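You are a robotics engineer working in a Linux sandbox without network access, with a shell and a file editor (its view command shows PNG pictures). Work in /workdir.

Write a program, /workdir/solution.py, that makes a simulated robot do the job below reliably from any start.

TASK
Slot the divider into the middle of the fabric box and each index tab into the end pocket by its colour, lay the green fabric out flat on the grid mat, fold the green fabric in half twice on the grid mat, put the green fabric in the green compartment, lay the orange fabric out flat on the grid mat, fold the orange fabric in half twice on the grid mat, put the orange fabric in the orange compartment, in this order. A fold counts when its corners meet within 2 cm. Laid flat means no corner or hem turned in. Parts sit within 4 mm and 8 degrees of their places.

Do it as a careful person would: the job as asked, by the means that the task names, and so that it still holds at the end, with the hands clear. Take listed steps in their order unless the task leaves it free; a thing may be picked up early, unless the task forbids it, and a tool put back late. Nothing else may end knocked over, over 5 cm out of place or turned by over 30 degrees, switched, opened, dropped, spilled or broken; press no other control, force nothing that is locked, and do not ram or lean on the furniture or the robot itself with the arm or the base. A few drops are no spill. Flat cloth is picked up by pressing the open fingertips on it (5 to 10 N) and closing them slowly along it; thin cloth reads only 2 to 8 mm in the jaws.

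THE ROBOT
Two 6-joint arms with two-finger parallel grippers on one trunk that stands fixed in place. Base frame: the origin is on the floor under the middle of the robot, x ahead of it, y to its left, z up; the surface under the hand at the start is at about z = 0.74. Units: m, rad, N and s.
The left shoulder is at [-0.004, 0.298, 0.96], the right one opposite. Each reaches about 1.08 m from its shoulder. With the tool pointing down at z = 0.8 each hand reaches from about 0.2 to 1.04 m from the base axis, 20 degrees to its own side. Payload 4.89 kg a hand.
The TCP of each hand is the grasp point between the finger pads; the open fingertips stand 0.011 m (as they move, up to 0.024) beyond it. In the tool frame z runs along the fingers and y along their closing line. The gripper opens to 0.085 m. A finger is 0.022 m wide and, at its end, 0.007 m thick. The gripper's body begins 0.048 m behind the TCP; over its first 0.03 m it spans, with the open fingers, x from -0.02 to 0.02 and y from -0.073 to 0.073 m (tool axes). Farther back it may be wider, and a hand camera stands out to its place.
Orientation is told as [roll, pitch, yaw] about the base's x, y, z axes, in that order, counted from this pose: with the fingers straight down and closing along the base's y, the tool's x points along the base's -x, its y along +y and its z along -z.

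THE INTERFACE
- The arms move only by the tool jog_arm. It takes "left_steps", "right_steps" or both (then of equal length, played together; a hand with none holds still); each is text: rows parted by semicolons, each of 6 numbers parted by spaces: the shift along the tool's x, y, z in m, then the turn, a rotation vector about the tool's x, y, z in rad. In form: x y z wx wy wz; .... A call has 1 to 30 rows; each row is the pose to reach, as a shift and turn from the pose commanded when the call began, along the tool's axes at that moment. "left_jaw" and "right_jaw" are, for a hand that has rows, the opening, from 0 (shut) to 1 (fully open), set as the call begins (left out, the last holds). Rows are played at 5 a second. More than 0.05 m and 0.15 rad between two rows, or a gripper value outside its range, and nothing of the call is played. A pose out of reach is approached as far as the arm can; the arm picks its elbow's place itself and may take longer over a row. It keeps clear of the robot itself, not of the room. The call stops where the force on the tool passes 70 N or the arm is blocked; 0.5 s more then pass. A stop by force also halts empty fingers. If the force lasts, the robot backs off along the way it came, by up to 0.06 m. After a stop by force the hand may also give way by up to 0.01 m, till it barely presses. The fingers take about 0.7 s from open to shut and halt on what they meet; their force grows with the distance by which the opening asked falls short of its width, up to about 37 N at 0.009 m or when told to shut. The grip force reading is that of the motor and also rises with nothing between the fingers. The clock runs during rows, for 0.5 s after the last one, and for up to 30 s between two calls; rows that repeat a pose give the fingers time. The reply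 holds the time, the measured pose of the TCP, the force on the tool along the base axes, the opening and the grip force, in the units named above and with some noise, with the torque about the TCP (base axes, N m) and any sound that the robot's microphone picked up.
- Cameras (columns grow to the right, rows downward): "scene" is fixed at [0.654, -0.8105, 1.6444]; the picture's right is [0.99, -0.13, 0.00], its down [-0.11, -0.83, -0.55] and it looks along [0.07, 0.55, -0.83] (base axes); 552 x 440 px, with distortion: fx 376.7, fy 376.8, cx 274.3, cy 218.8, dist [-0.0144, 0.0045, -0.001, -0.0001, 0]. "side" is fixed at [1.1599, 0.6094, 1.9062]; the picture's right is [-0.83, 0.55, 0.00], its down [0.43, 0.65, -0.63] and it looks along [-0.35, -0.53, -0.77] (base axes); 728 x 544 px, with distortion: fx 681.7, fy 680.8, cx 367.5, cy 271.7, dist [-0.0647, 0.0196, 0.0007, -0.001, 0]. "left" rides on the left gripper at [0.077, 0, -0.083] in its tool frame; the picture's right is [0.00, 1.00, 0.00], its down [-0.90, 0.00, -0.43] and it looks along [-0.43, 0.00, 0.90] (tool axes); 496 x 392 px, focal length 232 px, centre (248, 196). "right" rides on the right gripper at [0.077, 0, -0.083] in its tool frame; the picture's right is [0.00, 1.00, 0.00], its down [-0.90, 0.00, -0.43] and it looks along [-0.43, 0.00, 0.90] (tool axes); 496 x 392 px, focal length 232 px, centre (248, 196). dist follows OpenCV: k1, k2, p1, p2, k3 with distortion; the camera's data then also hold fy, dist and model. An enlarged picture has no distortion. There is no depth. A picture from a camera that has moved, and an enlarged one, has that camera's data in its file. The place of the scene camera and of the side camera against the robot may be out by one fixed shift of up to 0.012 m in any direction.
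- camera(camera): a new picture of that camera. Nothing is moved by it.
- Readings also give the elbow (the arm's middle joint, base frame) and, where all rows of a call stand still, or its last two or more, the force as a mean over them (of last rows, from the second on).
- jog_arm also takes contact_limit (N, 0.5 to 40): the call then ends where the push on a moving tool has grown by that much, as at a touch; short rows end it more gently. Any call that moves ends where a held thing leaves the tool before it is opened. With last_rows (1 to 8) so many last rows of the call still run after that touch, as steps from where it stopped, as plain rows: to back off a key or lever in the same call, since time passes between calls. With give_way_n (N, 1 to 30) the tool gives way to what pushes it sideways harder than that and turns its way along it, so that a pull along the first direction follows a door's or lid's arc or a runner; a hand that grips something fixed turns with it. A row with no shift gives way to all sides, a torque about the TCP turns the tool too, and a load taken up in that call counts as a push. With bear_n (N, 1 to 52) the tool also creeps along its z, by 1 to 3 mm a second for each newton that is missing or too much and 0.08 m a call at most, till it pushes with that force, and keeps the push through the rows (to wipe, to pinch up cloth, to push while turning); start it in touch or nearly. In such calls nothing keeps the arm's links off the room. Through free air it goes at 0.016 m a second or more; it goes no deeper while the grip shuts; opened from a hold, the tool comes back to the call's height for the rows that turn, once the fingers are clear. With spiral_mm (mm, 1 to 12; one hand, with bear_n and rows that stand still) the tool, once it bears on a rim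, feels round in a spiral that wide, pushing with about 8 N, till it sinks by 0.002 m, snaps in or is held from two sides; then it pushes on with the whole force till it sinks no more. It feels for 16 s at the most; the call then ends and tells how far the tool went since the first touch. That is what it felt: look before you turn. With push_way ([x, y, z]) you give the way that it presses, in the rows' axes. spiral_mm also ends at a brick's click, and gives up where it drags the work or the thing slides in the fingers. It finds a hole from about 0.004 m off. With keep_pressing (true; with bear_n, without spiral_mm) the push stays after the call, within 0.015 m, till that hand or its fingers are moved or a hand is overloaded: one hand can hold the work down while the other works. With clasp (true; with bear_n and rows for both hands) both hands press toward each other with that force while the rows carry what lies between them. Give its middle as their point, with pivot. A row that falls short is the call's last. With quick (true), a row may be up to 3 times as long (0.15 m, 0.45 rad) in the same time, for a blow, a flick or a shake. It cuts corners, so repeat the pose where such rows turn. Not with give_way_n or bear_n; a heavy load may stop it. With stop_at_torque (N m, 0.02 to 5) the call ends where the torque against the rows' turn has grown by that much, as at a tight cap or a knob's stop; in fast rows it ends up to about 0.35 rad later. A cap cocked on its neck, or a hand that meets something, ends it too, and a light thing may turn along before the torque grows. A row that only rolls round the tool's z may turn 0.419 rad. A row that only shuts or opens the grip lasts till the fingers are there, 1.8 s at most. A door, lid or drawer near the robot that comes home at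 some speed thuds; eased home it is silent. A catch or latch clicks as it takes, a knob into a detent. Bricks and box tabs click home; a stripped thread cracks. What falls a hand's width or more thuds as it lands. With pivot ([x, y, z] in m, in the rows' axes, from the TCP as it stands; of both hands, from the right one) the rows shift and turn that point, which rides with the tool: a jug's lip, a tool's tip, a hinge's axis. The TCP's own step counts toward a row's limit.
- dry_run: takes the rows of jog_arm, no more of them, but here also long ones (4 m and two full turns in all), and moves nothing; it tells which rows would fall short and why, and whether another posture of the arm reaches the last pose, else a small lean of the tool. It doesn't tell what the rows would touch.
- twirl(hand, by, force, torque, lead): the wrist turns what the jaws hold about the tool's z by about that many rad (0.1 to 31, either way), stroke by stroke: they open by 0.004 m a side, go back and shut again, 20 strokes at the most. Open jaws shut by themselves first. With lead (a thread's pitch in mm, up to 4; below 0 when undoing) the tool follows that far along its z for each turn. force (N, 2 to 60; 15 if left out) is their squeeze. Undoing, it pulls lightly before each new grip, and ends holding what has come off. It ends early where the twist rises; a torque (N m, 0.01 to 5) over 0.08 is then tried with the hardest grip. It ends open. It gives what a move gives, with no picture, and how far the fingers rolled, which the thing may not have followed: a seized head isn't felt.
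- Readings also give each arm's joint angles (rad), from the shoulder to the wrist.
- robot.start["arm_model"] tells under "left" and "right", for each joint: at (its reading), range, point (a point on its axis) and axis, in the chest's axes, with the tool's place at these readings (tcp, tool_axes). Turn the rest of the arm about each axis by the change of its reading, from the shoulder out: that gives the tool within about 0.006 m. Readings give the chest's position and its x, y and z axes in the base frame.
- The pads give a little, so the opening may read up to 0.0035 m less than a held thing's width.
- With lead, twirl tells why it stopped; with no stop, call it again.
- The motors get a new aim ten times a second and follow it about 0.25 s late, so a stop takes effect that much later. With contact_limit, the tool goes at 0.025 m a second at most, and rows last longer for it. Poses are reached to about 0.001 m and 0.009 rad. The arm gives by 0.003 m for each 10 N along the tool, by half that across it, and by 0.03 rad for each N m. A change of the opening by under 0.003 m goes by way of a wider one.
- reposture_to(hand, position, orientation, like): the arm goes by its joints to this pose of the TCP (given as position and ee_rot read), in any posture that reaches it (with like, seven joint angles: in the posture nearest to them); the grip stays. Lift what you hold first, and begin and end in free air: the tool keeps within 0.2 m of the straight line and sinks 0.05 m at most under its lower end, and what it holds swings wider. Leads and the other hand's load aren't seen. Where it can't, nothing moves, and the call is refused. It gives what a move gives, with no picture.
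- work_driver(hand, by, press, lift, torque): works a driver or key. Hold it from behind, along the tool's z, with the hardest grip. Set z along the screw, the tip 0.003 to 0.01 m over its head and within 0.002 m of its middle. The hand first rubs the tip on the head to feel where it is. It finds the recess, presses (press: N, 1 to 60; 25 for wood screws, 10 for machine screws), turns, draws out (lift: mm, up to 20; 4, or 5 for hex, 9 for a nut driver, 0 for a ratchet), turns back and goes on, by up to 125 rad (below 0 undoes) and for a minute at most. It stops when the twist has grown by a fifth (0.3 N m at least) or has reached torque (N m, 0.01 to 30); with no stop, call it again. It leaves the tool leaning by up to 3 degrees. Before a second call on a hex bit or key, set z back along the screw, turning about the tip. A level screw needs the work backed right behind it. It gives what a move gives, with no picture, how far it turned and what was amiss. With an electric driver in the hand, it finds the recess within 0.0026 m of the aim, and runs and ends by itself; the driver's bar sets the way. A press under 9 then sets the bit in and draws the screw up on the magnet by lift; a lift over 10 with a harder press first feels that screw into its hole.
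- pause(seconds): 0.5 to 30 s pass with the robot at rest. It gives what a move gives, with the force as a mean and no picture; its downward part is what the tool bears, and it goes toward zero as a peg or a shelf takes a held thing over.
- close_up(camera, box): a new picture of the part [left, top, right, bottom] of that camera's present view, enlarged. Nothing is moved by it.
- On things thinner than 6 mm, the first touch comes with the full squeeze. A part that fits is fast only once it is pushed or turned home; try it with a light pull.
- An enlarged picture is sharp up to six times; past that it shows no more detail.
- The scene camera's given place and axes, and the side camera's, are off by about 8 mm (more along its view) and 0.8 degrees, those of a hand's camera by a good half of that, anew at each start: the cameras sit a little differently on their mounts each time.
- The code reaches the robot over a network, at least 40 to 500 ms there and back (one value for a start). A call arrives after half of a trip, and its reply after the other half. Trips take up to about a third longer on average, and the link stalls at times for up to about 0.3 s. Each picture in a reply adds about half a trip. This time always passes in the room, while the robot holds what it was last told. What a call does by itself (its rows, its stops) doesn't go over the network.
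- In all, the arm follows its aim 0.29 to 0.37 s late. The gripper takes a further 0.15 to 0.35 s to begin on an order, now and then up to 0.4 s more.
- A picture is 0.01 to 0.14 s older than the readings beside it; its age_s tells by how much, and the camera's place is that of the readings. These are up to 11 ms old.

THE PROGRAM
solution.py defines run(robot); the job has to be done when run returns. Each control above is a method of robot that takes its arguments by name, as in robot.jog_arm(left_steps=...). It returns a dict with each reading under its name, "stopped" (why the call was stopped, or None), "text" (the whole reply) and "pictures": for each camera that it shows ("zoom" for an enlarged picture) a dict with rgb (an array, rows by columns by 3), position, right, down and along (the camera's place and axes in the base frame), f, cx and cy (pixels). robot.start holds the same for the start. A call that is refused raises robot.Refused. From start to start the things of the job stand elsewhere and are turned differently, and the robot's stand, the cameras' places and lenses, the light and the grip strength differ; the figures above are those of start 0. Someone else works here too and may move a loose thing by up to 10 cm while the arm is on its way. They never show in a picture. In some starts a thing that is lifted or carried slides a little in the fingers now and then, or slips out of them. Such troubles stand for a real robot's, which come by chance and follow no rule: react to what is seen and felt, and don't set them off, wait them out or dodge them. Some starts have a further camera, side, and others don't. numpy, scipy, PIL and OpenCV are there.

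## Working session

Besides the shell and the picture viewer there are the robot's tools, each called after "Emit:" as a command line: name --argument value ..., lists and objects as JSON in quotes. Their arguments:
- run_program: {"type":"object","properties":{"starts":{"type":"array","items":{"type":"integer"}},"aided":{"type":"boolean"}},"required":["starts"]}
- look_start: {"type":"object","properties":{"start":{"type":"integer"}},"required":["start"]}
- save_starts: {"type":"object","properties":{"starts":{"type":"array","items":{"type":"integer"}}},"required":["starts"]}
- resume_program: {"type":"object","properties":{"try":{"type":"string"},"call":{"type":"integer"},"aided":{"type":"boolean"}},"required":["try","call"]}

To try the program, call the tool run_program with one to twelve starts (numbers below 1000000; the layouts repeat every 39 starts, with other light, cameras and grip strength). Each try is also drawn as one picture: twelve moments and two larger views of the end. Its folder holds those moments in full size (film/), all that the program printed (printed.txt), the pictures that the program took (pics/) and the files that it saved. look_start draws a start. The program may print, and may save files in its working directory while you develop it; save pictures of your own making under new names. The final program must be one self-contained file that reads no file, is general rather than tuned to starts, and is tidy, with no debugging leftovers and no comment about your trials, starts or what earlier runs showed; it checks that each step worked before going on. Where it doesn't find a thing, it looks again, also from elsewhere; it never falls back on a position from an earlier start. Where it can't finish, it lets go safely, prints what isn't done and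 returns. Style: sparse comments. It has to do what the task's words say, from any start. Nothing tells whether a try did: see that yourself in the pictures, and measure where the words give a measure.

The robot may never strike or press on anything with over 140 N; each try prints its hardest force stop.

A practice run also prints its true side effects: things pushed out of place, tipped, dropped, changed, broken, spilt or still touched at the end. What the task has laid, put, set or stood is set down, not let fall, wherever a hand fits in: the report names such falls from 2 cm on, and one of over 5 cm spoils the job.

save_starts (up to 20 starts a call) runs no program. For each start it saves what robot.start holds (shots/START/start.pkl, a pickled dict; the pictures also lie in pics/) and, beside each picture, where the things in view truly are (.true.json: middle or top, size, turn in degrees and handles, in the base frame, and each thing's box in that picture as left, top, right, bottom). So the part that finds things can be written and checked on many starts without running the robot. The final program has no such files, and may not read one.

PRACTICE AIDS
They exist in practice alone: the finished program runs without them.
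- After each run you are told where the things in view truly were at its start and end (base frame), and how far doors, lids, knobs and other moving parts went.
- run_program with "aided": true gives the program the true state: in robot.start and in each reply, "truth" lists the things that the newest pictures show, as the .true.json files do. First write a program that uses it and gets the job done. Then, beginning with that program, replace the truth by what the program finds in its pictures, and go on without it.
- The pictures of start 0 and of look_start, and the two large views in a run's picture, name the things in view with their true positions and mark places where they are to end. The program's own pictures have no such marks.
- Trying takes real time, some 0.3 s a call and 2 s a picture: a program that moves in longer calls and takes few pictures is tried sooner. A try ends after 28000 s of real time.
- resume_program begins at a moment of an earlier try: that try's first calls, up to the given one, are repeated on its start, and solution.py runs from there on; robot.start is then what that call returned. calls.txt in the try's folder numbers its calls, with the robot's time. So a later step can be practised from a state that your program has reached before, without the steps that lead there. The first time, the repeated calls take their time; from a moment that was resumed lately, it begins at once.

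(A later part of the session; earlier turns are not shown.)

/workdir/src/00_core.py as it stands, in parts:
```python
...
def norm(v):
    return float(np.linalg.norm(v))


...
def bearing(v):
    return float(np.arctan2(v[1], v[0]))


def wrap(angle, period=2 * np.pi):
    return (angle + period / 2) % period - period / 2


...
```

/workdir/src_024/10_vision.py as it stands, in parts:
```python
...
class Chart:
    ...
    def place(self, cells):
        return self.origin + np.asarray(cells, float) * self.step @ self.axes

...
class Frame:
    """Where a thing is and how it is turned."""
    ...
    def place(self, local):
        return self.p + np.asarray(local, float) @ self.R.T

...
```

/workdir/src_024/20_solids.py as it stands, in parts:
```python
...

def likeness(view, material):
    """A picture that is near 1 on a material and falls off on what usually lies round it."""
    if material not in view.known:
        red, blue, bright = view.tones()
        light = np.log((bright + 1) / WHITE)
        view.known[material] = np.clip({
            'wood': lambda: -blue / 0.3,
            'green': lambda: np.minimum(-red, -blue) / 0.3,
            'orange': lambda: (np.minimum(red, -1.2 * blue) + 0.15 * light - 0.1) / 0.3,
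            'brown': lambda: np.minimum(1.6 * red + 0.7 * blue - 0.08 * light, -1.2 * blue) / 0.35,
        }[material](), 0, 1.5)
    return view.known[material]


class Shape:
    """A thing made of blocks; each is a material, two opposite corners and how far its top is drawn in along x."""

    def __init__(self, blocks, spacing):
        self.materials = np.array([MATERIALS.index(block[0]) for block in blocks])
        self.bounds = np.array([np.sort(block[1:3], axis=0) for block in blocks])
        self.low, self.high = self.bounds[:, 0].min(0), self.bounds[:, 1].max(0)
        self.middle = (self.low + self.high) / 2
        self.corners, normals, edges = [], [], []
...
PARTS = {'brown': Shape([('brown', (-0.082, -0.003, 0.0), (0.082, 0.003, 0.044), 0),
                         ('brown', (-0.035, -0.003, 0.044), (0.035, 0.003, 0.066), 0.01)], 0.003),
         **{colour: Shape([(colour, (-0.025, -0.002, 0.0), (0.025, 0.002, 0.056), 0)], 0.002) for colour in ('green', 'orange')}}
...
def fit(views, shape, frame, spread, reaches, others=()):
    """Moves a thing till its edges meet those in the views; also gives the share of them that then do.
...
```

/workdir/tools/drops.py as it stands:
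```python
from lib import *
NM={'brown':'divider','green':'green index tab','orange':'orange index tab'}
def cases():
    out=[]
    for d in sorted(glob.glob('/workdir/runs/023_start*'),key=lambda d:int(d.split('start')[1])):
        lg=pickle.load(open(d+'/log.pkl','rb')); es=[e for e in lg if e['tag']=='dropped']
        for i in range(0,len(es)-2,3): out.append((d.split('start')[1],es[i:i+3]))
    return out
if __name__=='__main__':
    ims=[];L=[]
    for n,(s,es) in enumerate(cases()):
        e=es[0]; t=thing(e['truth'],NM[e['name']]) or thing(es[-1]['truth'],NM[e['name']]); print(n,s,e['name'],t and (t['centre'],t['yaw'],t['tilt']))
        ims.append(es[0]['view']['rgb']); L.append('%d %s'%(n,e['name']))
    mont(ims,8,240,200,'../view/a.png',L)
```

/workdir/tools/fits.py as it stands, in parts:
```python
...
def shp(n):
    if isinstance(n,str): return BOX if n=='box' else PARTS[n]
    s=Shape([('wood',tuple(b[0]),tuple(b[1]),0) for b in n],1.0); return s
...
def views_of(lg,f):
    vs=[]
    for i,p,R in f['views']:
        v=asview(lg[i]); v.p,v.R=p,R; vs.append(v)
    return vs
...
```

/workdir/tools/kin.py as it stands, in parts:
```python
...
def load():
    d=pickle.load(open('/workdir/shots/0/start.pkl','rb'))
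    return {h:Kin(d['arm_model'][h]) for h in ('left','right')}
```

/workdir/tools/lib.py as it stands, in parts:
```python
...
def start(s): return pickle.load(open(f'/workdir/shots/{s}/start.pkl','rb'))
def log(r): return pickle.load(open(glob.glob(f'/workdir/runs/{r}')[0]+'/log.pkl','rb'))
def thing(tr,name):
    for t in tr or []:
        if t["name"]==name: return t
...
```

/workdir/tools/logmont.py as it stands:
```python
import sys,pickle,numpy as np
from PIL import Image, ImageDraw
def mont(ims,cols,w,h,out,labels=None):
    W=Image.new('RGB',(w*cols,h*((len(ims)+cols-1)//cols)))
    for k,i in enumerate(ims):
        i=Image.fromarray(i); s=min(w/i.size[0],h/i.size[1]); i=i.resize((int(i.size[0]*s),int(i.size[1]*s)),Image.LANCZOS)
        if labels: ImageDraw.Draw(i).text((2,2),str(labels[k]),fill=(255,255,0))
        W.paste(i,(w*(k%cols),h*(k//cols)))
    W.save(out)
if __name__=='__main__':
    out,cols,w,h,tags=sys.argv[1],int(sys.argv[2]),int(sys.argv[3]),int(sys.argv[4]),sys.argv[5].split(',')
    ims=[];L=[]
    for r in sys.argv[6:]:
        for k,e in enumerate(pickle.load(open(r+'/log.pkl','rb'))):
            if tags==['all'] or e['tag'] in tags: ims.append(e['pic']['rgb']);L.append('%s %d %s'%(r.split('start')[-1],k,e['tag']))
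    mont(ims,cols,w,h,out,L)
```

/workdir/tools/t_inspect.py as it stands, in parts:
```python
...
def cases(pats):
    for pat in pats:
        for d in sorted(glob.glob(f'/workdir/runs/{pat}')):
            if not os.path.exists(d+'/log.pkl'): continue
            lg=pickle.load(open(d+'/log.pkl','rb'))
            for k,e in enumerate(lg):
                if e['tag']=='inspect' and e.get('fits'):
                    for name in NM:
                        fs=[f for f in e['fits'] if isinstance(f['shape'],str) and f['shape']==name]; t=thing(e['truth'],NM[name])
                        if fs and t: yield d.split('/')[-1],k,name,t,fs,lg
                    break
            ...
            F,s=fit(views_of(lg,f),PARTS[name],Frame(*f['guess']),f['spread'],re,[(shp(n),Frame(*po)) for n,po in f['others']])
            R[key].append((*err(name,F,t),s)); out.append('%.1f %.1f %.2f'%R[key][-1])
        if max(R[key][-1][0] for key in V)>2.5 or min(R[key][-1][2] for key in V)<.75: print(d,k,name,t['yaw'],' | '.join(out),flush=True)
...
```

View /workdir/view/a.png

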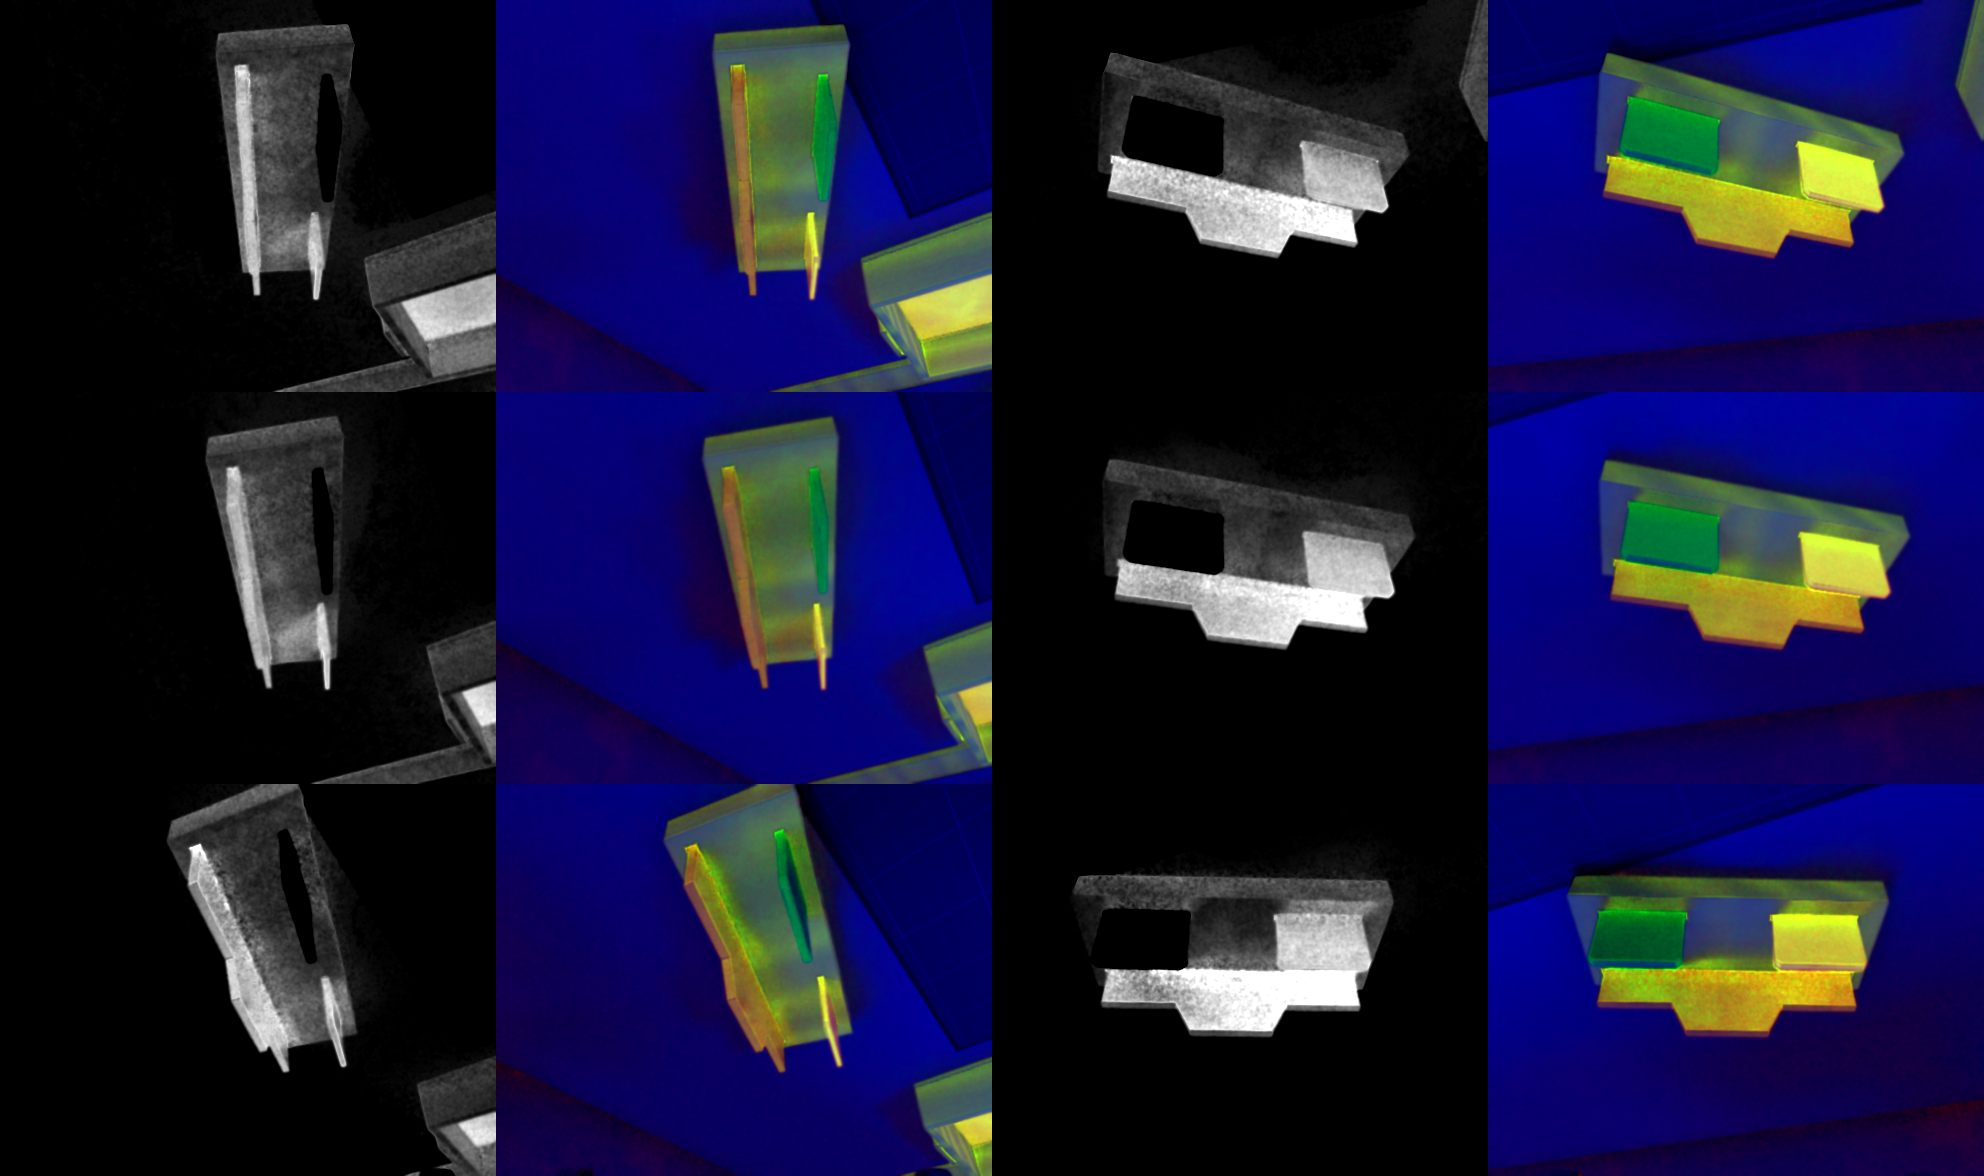

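```bash
cd /workdir/tools && cat > t_brown.py <<'E'
from fits import *
import lib
src=open('/workdir/src/20_solids.py').read(); src=src[src.index('def likeness'):src.index('class Shape')]
def setl(off,sc): exec(src.replace("- 0.08 * light, -1.2 * blue) / 0.35","- 0.08 * light - %f, -1.2 * blue) / %f"%(off,sc)),lib.__dict__)
V=[(0,.35),(.06,.3),(.11,.27)]; R={}
for pat in sys.argv[1:]:
  for d in sorted(glob.glob(f'/workdir/runs/{pat}')):
    lg=pickle.load(open(d+'/log.pkl','rb')); seen={}
    for k,e in enumerate(lg):
        fs=[f for f in e.get('fits',[]) if isinstance(f['shape'],str) and f['shape']=='brown']
        if not fs or seen.get(e['tag'],0)>=(2 if e['tag']=='gauge' else 1): continue
        seen[e['tag']]=seen.get(e['tag'],0)+1
        f=max(fs,key=lambda f:f['share']); t=thing(e.get('truth'),'divider'); out=[]
        for v in V:
            setl(*v)
            F,s=fit(views_of(lg,f),PARTS['brown'],Frame(*f['guess']),f['spread'],f['reaches'],[(shp(n),Frame(*po)) for n,po in f['others']])
            er=(1000*norm((F.place(PARTS['brown'].middle)-t['centre'])[:2]), np.degrees(wrap(bearing(F.R[:,0])-np.radians(t['yaw']),np.pi))) if t else (0,0)
            R.setdefault((e['tag'],v),[]).append((*er,s)); out.append('%.1f %.1f %.2f'%(*er,s))
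        if min(R[e['tag'],v][-1][2] for v in V)<(.7 if e['tag']=='inspect' else .56): print(d[-12:],k,e['tag'],' | '.join(out),flush=True)
for key in sorted(R): a=np.abs(R[key]); print(key,len(a),np.percentile(a[:,:2],[50,90,100],axis=0).T.round(1).tolist(),np.percentile(a[:,2],[0,10,50]).round(2))
E
time python3 t_brown.py '026*' '025*' '024*' '023*'
```

```text
026_start110 8 inspect 2.1 0.4 0.62 | 2.1 0.4 0.96 | 2.1 0.4 0.96
025_start116 9 take 4.2 3.9 0.27 | 4.4 3.9 0.27 | 4.4 3.9 0.27
025_start119 8 inspect 2.9 1.9 0.63 | 2.9 1.9 0.62 | 1.1 -0.7 0.95
025_start119 9 take 3.9 2.3 0.23 | 3.1 1.7 0.18 | 3.1 1.7 0.18
025_start122 8 inspect 1.1 0.3 0.66 | 1.0 0.1 0.85 | 1.0 0.2 0.85
024_start103 12 take 1.5 0.1 0.42 | 1.3 0.6 0.53 | 1.3 0.5 0.59
/023_start14 10 inspect 2.0 -0.1 0.62 | 2.0 -0.0 0.80 | 2.0 -0.0 0.97
s/023_start2 10 inspect 4.2 1.1 0.62 | 4.1 1.2 0.60 | 2.1 -0.8 0.90
s/023_start3 10 inspect 3.3 1.4 0.71 | 3.3 1.5 0.72 | 3.3 1.5 0.69
s/023_start4 10 inspect 0.4 0.1 0.64 | 0.4 0.1 0.65 | 0.4 0.1 0.65
('gauge', (0, 0.35)) 50 [[1.6, 2.5, 5.5], [0.2, 0.5, 1.8]] [0.72 0.77 0.85]
('gauge', (0.06, 0.3)) 50 [[1.5, 2.5, 5.5], [0.2, 0.5, 1.3]] [0.75 0.8  0.86]
('gauge', (0.11, 0.27)) 50 [[1.5, 2.4, 5.5], [0.2, 0.5, 1.4]] [0.76 0.8  0.87]
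('inspect', (0, 0.35)) 48 [[1.5, 2.7, 4.2], [0.3, 1.0, 3.3]] [0.62 0.66 0.95]
('inspect', (0.06, 0.3)) 48 [[1.5, 2.4, 4.1], [0.3, 0.7, 3.2]] [0.6  0.78 0.96]
('inspect', (0.11, 0.27)) 48 [[1.5, 2.2, 3.3], [0.3, 0.7, 3.2]] [0.65 0.85 0.96]
('take', (0, 0.35)) 36 [[1.6, 2.6, 4.2], [0.2, 0.7, 3.9]] [0.23 0.59 0.74]
('take', (0.06, 0.3)) 36 [[1.6, 2.7, 4.4], [0.2, 0.7, 3.9]] [0.18 0.61 0.76]
('take', (0.11, 0.27)) 36 [[1.6, 2.7, 4.4], [0.2, 0.7, 3.9]] [0.18 0.62 0.79]
real	1m41.992s
user	1m39.729s
sys	0m1.777s
```

```bash
cd /workdir && sed -i "s|'brown': lambda: np.minimum(1.6 \* red + 0.7 \* blue - 0.08 \* light, -1.2 \* blue) / 0.35,|'brown': lambda: np.minimum(1.6 * red + 0.7 * blue - 0.08 * light - 0.11, -1.2 * blue) / 0.27,|" src/20_solids.py && grep -n "'brown': lambda" src/20_solids.py; for d in runs/02[0-245]_start*; do if sed '/RIGID DONE/q' $d/notes.txt | grep -q -E "TROUBLE|left the tool"; then echo "== $d"; sed '/RIGID DONE/q' $d/notes.txt | grep -E "TROUBLE|left the tool|FAILED|gripped|handed|inspect" | sed 's/np.float64//g; s/; the commanded.*//' | awk '/TROUBLE|left the/{f=1} f' | head -7 | cut -c1-190; fi; done 2>/dev/null | head -120; ls -d runs/02[0-245]_start* | wc -l; cat body_drop23.py
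```

```text
17:            'brown': lambda: np.minimum(1.6 * red + 0.7 * blue - 0.08 * light - 0.11, -1.2 * blue) / 0.27,
== runs/020_start0
[67 103 133] OFF right 0.0034 0.003 stopped in row 3 (right hand): the held thing left the tool
[67 103 133] lifted right [0.9384, -0.3335, 0.8362] [-0.002, 0.002, -0.487] F [-0.3, -1.3, 0.4] w 0.0097 1.1 stopped in row 3 (right hand): the held thing left the tool
== runs/020_start1
[43 66 83] OFF right 0.0044 0.003 stopped in row 2 (right hand): the held thing left the tool
[43 66 83] lifted right [0.9692, -0.2669, 0.8367] [0.0, -0.174, -0.578] F [-0.7, -0.1, 2.1] w 0.0 28.1 stopped in row 2 (right hand): the held thing left the tool
[44 66 85] OFF right 0.3632 0.422 stopped in row 3 (right hand): the held thing left the tool
[44 66 85] hover right [0.9619, -0.2711, 0.8434] [-0.002, -0.171, -0.579] F [1.3, -0.5, -1.4] w 0.0 30.6 stopped in row 3 (right hand): the held thing left the tool
== runs/020_start11
[44 71 89] OFF right 0.3384 0.440 stopped in row 3 (right hand): the held thing left the tool
[44 71 89] hover right [0.9731, -0.2368, 0.8436] [-0.002, -0.258, -0.597] F [1.9, 0.5, -1.0] w 0.0 19.8 stopped in row 3 (right hand): the held thing left the tool
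== runs/020_start2
[43 65 82] OFF right 0.0071 0.011 stopped in row 2 (right hand): the held thing left the tool
[43 65 82] lifted right [1.0047, -0.228, 0.8352] [0.002, -0.436, -0.605] F [0.0, -0.3, 1.3] w 0.0002 20.9 stopped in row 2 (right hand): the held thing left the tool
== runs/020_start3
[43 66 81] OFF right 0.0072 0.003 stopped in row 2 (right hand): the held thing left the tool
[43 66 81] lifted right [1.0091, -0.2145, 0.8352] [0.002, -0.442, -0.573] F [-1.4, 0.0, 4.9] w 0.0003 20.8 stopped in row 2 (right hand): the held thing left the tool
[44 67 83] OFF right 0.3405 0.416 stopped in row 3 (right hand): the held thing left the tool
[44 67 83] hover right [1.0019, -0.2182, 0.8394] [-0.003, -0.435, -0.572] F [1.2, -0.9, -0.8] w 0.0003 24.9 stopped in row 3 (right hand): the held thing left the tool
== runs/020_start4
[67 111 140] OFF right 0.0009 0.003 stopped in row 3 (right hand): the held thing left the tool
[67 111 140] lifted right [0.9378, -0.3021, 0.8386] [0.0, -0.004, -0.14] F [-1.5, 0.2, -0.8] w 0.0 15.9 stopped in row 3 (right hand): the held thing left the tool
[81 136 174] OFF right 0.1347 0.011 stopped in row 16 (right hand): the held thing left the tool
[81 136 174] hover right [0.6563, -0.0447, 0.8936] [0.002, 0.005, -0.148] F [-0.5, 0.3, -0.5] w 0.0 16.4 stopped in row 16 (right hand): the held thing left the tool
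== runs/020_start5
[43 68 84] OFF right 0.0046 0.003 stopped in row 2 (right hand): the held thing left the tool
[43 68 84] lifted right [0.9602, -0.2688, 0.8359] [0.005, -0.087, -0.716] F [0.1, -0.6, 1.0] w 0.0002 28.8 stopped in row 2 (right hand): the held thing left the tool
== runs/020_start8
[65 87 114] OFF right 0.0048 0.001 stopped in row 2 (right hand): the held thing left the tool
[65 87 114] lifted right [0.9885, -0.2367, 0.8371] [0.0, -0.269, -0.016] F [-0.7, -0.1, 1.2] w 0.0 23.8 stopped in row 2 (right hand): the held thing left the tool
[66 88 116] OFF right 0.3463 0.139 stopped in row 3 (right hand): the held thing left the tool
[66 88 116] hover right [0.9823, -0.2404, 0.8429] [-0.001, -0.267, -0.018] F [1.3, -1.2, 0.3] w 0.0 27.0 stopped in row 3 (right hand): the held thing left the tool
== runs/021_start0
[43 86 #14] TROUBLE the divider is not where it was expected
[56 116 #18] inspect brown [(0.11), (0.08), (0.85), (0.46)] (array([ 0.736 , -0.1777,  0.77  ]), (80.9), array([-0.,  0.,  1.]))
[64 134 #19] gripped 0.0062 [ 0.6 -0.1  0.6] 0.0
[83 169 #25] inspect brown [] None
[91 189 #29] inspect brown [(0.16), (0.16), (0.25), (0.17)] (array([ 0.798 , -0.536 ,  0.7774]), (100.2), array([-0.,  0.,  1.]))
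[103 222 #35] inspect brown [(0.24), (0.06), 0.0, 0.0] (array([ 0.9168, -0.2797,  0.7755]), (56.6), array([-0., -0.,  1.]))
== runs/021_start13
[37 73 #12] TROUBLE the rack is out of reach
[45 93 #16] inspect brown [(0.91), (0.1), (0.18), (0.11)] (array([ 0.9808, -0.2016,  0.7771]), (82.9), array([0., 0., 1.]))
[45 93 #16] inspect green [(0.98), (0.36)] (array([ 0.9307, -0.2472,  0.7714]), (82.0), array([-0., -0.,  1.]))
[45 93 #16] inspect orange [(0.95), (0.36), (0.5), 0.0] (array([ 0.9432, -0.1456,  0.7718]), (83.3), array([-0., -0.,  1.]))
[53 112 #17] gripped 0.0059 [ 0.9  0.7 -1.6] 30.0
[59 121 #19] TROUBLE the divider is not where it was expected
[72 149 #23] inspect brown [(0.9), (0.19), (0.48), (0.12)] (array([ 0.7331, -0.1694,  0.7711]), (81.1), array([-0.,  0.,  1.]))
== runs/021_start2
[47 83 #15] TROUBLE the green index tab is no longer where it was
[55 97 #19] inspect green [(0.97), (0.36), 0.0, 0.0] (array([ 0.9518, -0.2551,  0.7714]), (55.3), array([0., 0., 1.]))
[55 97 #19] inspect orange [(0.97), (0.32), (0.23), 0.0] (array([ 1.0088, -0.1711,  0.7723]), (55.2), array([ 0., -0.,  1.]))
[63 114 #20] gripped 0.0497 [ 0.5 -0.3  0.5] 0.0
[86 154 #25] gripped 0.0501 [-0.4  0.1  0.6] 40.0
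== runs/022_start10
[36 66 #10] TROUBLE the divider is not in the fingers
[46 82 #14] inspect brown [(0.96), (0.91), (0.13), (0.07)] (array([ 0.9724, -0.181 ,  0.7914]), (81.8), array([-0., -0.,  1.]))
[54 98 #15] gripped 0.0062 [0.6 0.1 0.4] 25.0
[84 138 #22] gripped 0.05 [-0.3  0.5 -0.3] 0.0
[106 174 #27] gripped 0.0499 [0.  0.2 0. ] 40.0
== runs/022_start31
[32 59 #10] TROUBLE the divider is not in the fingers
[42 76 #14] inspect brown [(0.1), (0.21), (0.2), (0.1)] (array([ 0.9944, -0.1455,  0.7743]), (29.9), array([-0., -0.,  1.]))
[46 88 #16] inspect brown [(0.17), (0.15), (0.13), (0.16)] (array([ 0.7783, -0.5838,  0.7747]), (33.7), array([-0.01, -0.1 ,  0.99]))
[50 99 #18] inspect brown [(0.2), (0.19), (0.09), (0.17)] (array([ 0.9952, -0.1407,  0.7721]), (47.1), array([-0.,  0.,  1.]))
== runs/022_start4
[36 83 #10] TROUBLE the divider is not in the fingers
[46 103 #14] inspect brown [(0.84), (0.53), (0.09), (0.42)] (array([ 0.862 , -0.1737,  0.7421]), (-103.6), array([-0.,  1.,  0.]))
[55 125 #15] gripped 0.044 [-1.4 -0.3  3.6] 0.0
[65 144 #16] handed None 0.0065 [ 2.1  2.5 -0.2]
[90 198 #21] gripped 0.05 [ 0.   0.2 -0.3] 0.0
[127 264 #30] gripped 0.0502 [ 0.2  1.2 -0.5] 40.0
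== runs/022_start5
[36 66 #10] TROUBLE the divider is not in the fingers
[46 82 #14] inspect brown [(0.8), (0.14), (0.1), (0.09)] (array([ 0.8993, -0.1313,  0.7405]), (20.3), array([-0.,  1., -0.]))
[55 98 #15] gripped 0.0443 [-0.4  0.1  3.1] 0.0
[65 116 #16] handed None 0.006 [0.5 1.3 1.4]
[90 164 #21] gripped 0.0503 [-0.1  0.6 -0.1] 0.0
[119 209 #28] gripped 0.0506 [-0.1 -0.8 -1.2] 40.0
== runs/022_start6
[59 107 #15] TROUBLE the green index tab is not in the fingers
[69 124 #19] inspect green [(0.88), (0.84), 0.0, (0.33)] (array([ 0.7958, -0.1734,  0.7662]), (76.5), array([-0., -0.,  1.]))
[77 140 #20] gripped 0.0497 [ 0.7  0.2 -0.4] 0.0
[100 179 #25] gripped 0.0497 [-0.4  0.8 -0.3] 40.0
== runs/022_start7
[82 148 #20] TROUBLE the orange index tab is not in the fingers
[92 165 #24] inspect orange [(0.94), (0.16), (0.47), (0.21)] (array([ 0.9476, -0.1385,  0.7668]), (85.0), array([-0., -0.,  1.]))
[100 177 #25] gripped 0.05 [-0.4 -0.2  0.1] 40.0
[105 187 #25] TROUBLE the orange index tab is not in the fingers
[115 205 #29] inspect orange [0.0, (0.09), (0.36), 0.0, 0.0] (array([ 0.9461, -0.1347,  0.772 ]), (95.7), array([-0., -0.,  1.]))
[119 212 #31] inspect orange [(0.94), (0.18), (0.22), (0.47)] (array([ 0.949, -0.139,  0.767]), (84.9), array([-0., -0.,  1.]))
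[127 224 #32] gripped 0.05 [0.3 0.  0.4] 40.0
== runs/022_start9
[59 102 #15] TROUBLE the green index tab is not in the fingers
[69 120 #19] inspect green [(0.1), (0.29), (0.53), (0.2), 0.0] (array([0.7024, 0.1089, 0.7663]), (70.6), array([-0.,  0.,  1.]))
[73 126 #21] inspect green [(0.1), (0.26), (0.58), (0.7), 0.0] (array([0.7036, 0.1093, 0.766 ]), (71.0), array([ 0., -0.,  1.]))
[75 131 #22] TROUBLE the green index tab is no longer where it was
[83 144 #26] inspect green [0.0, (0.16), (0.23), 0.0, 0.0] (array([0.6749, 0.0841, 0.797 ]), (16.5), array([-0., -0.,  1.]))
[87 150 #28] inspect green [(0.32), (0.27), (0.64), 0.0, 0.0] (array([0.7017, 0.1087, 0.7675]), (67.6), array([-0.,  0.,  1.]))
[89 156 #29] TROUBLE the green index tab is no longer where it was
== runs/024_start100
[31 74 #10] TROUBLE the divider is not in the fingers
[41 96 #14] inspect brown [(0.6), (0.15), (0.31), (0.11)] (array([ 0.964 , -0.295 ,  0.7745]), (85.9), array([ 0.03, -0.18,  0.98]))
[49 116 #15] gripped 0.006 [-2.1  0.3  3.7] 10.0
[71 162 #20] gripped 0.051 [ 1.1  0.4 -0.8] 0.0
[101 221 #27] gripped 0.05 [-0.3 -0.1  0.4] 40.0
== runs/024_start105
[56 108 #15] OFF right 0.0029 0.004 stopped in row 17 (right hand): the held thing left the tool
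[56 108 #15] TROUBLE the green index tab is not in the fingers
[66 126 #19] inspect green [0.0, 0.0, (0.2), (0.19), 0.0] (array([0.6341, 0.0128, 0.797 ]), (67.7), array([ 0., -0.,  1.]))
[70 133 #21] inspect green [0.0, 0.0, 0.0, 0.0] (array([0.6692, 0.1069, 0.7716]), (56.2), array([0., 0., 1.]))
[74 139 #23] inspect green [(0.22), (0.17), 0.0, 0.0, 0.0] (array([0.6606, 0.0533, 0.7957]), (-3.8), array([ 0., -0.,  1.]))
[82 154 #27] inspect green [(0.36), (0.3), (0.36), (0.53)] (array([ 0.5721, -0.4262,  0.7671]), (141.5), array([-0.04, -0.09,  0.99]))
[88 166 #30] FAILED green a place is out of sight
== runs/024_start107
[34 68 #10] OFF right 0.0531 0.037 stopped in row 13 (right hand): the held thing left the tool
[34 68 #10] TROUBLE the divider is not in the fingers
[44 85 #14] inspect brown [(0.43), (0.12), (0.05), (0.33), (0.33)] (array([ 0.9443, -0.057 ,  0.772 ]), (171.2), array([ 0., -0.,  1.]))
[48 98 #16] inspect brown [(0.14), (0.16), (0.14), (0.2)] (array([ 0.8038, -0.5378,  0.775 ]), (96.7), array([-0., -0.,  1.]))
[60 128 #22] inspect brown [(0.2), (0.29), (0.1), (0.2)] (array([ 0.886 , -0.22  ,  0.8044]), (66.8), array([ 0., -0.,  1.]))
[68 148 #26] inspect brown [(0.18), (0.15), (0.13), (0.16)] (array([ 0.7848, -0.5647,  0.7787]), (47.2), array([-0., -0.,  1.]))
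52

RNG=np.random.default_rng(START)
def drop(f,name):
    b=f.body; f.locate(name)
    start,way=next((s,w) for s,w in f.ways_to_take('right',name,HOLDS[name]) if f.seat_for('right',name,w.frame,s))
    grip=f.take('right',name,start,way); f.racked.discard(name); p,R=b.pose('right'); s=RNG.uniform()
    b.move('right',p+0.022*UP,R,0.06)
    if s<0.35: b.move('right',*b.in_reach('right',p+RNG.uniform(0.03,0.08)*UP,R))
    else:
        b.move('right',*b.in_reach('right',p+0.08*UP,R)); p,R=b.pose('right')
        seat=f.seat_for('right',name,grip,start); q,Q=raised(seat.holding(grip).pose,RIM-SEATS[name][2]+0.045)
        t=min(RNG.uniform(0.7,1.15),1); b.move('right',*b.in_reach('right',p+t*(q-p),R@turn(t*rotvec(R.T@Q))))
        if t==1: b.move('right',*b.in_reach('right',q-0.027*UP,Q))
    b.stay(['right'],5,way.width+0.006); f.held=None
    p,R=b.pose('right'); b.move('right',*b.in_reach('right',p+0.05*UP,R))
    f.cell.overview(); t=thing(TRUTH[0],NAMES[name]); note('DROPPED',name,s,t)
    near=at_height(t['middle'] if t and 'middle' in t else t['centre'] if t else p,0.765)+RNG.normal(0,0.01,3)*[1,1,0]
    for swing,tilt in ((0.6,0.75),(-0.6,0.75),(0.0,0.3)):
        f.cell.view_of(near,swing,tilt,0.3,size=0.13); LOG[-1].update(tag='dropped',name=name,near=near,box=f.cell.box.pose,parts={k:v.pose for k,v in f.cell.parts.items() if k!=name},racks={k:v.pose for k,v in f.cell.racks.items()})
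    f.cell.parts.pop(name)

def run(robot):
    try:
        cell = Cell(robot)
        cell.find_mat()
        f = Fitter(cell)
        cell.find_box()
        for name in ('brown', 'green', 'orange'):
            note('=== slot', name)
            try:
                if name=='brown' and START%3==0: f.slot(name)
                else: drop(f,name)
            except Exception: note(traceback.format_exc())
        note('DONE')
    except Exception:
        note(traceback.format_exc())
    savelog()
```

```bash
cd /workdir/tools && python3 drops.py | cut -c1-100 | tr '\n' ';'
```

```text
0 0 green ([0.675, 0.027, 0.774], -100.0, 0);1 0 orange ([0.979, 0.027, 0.797], -99.0, 57);2 1 brown ([0.806, 0.062, 0.801], -99.0, 17);3 1 green ([0.686, 0.076, 0.748], -96.0, 90);4 1 orange ([0.929, 0.089, 0.748], 167.0, 90);5 2 brown ([1.035, -0.248, 0.755], -125.0, 112);6 2 green ([0.678, 0.053, 0.748], -131.0, 90);7 2 orange ([0.982, -0.018, 0.768], -106.0, 0);8 3 green ([0.916, -0.196, 0.742], -137.0, 90);9 4 brown ([0.847, 0.04, 0.772], -96.0, 91);10 4 green ([0.473, 0.101, 0.002], -99.0, 90);11 4 orange ([0.98, 0.031, 0.797], -100.0, 47);12 5 brown ([0.805, 0.055, 0.779], -99.0, 0);13 5 green ([0.668, 0.085, 0.771], 72.0, 90);14 6 green ([0.664, 0.054, 0.748], 168.0, 90);15 6 orange ([1.0, -0.274, 0.754], -109.0, 113);16 7 brown ([0.805, 0.056, 0.8], -98.0, 16);17 7 green ([0.718, -0.284, 0.742], -100.0, 90);18 7 orange ([0.864, -0.281, 0.742], 10.0, 90);19 9 green ([0.678, 0.025, 0.774], -101.0, 0);20 9 orange ([0.916, 0.042, 0.748], -70.0, 90);21 10 brown ([0.847, 0.03, 0.803], -99.0, 19);22 10 green ([0.921, -0.256, 0.774], -102.0, 0);23 11 brown ([0.983, -0.236, 0.779], -124.0, 0);24 11 green ([0.711, 0.03, 0.771], -104.0, 90);25 11 orange ([1.016, -0.065, 0.742], -2.0, 90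);26 14 brown ([0.834, 0.046, 0.801], -103.0, 17);27 14 green ([0.673, 0.108, 0.748], 175.0, 90);
```

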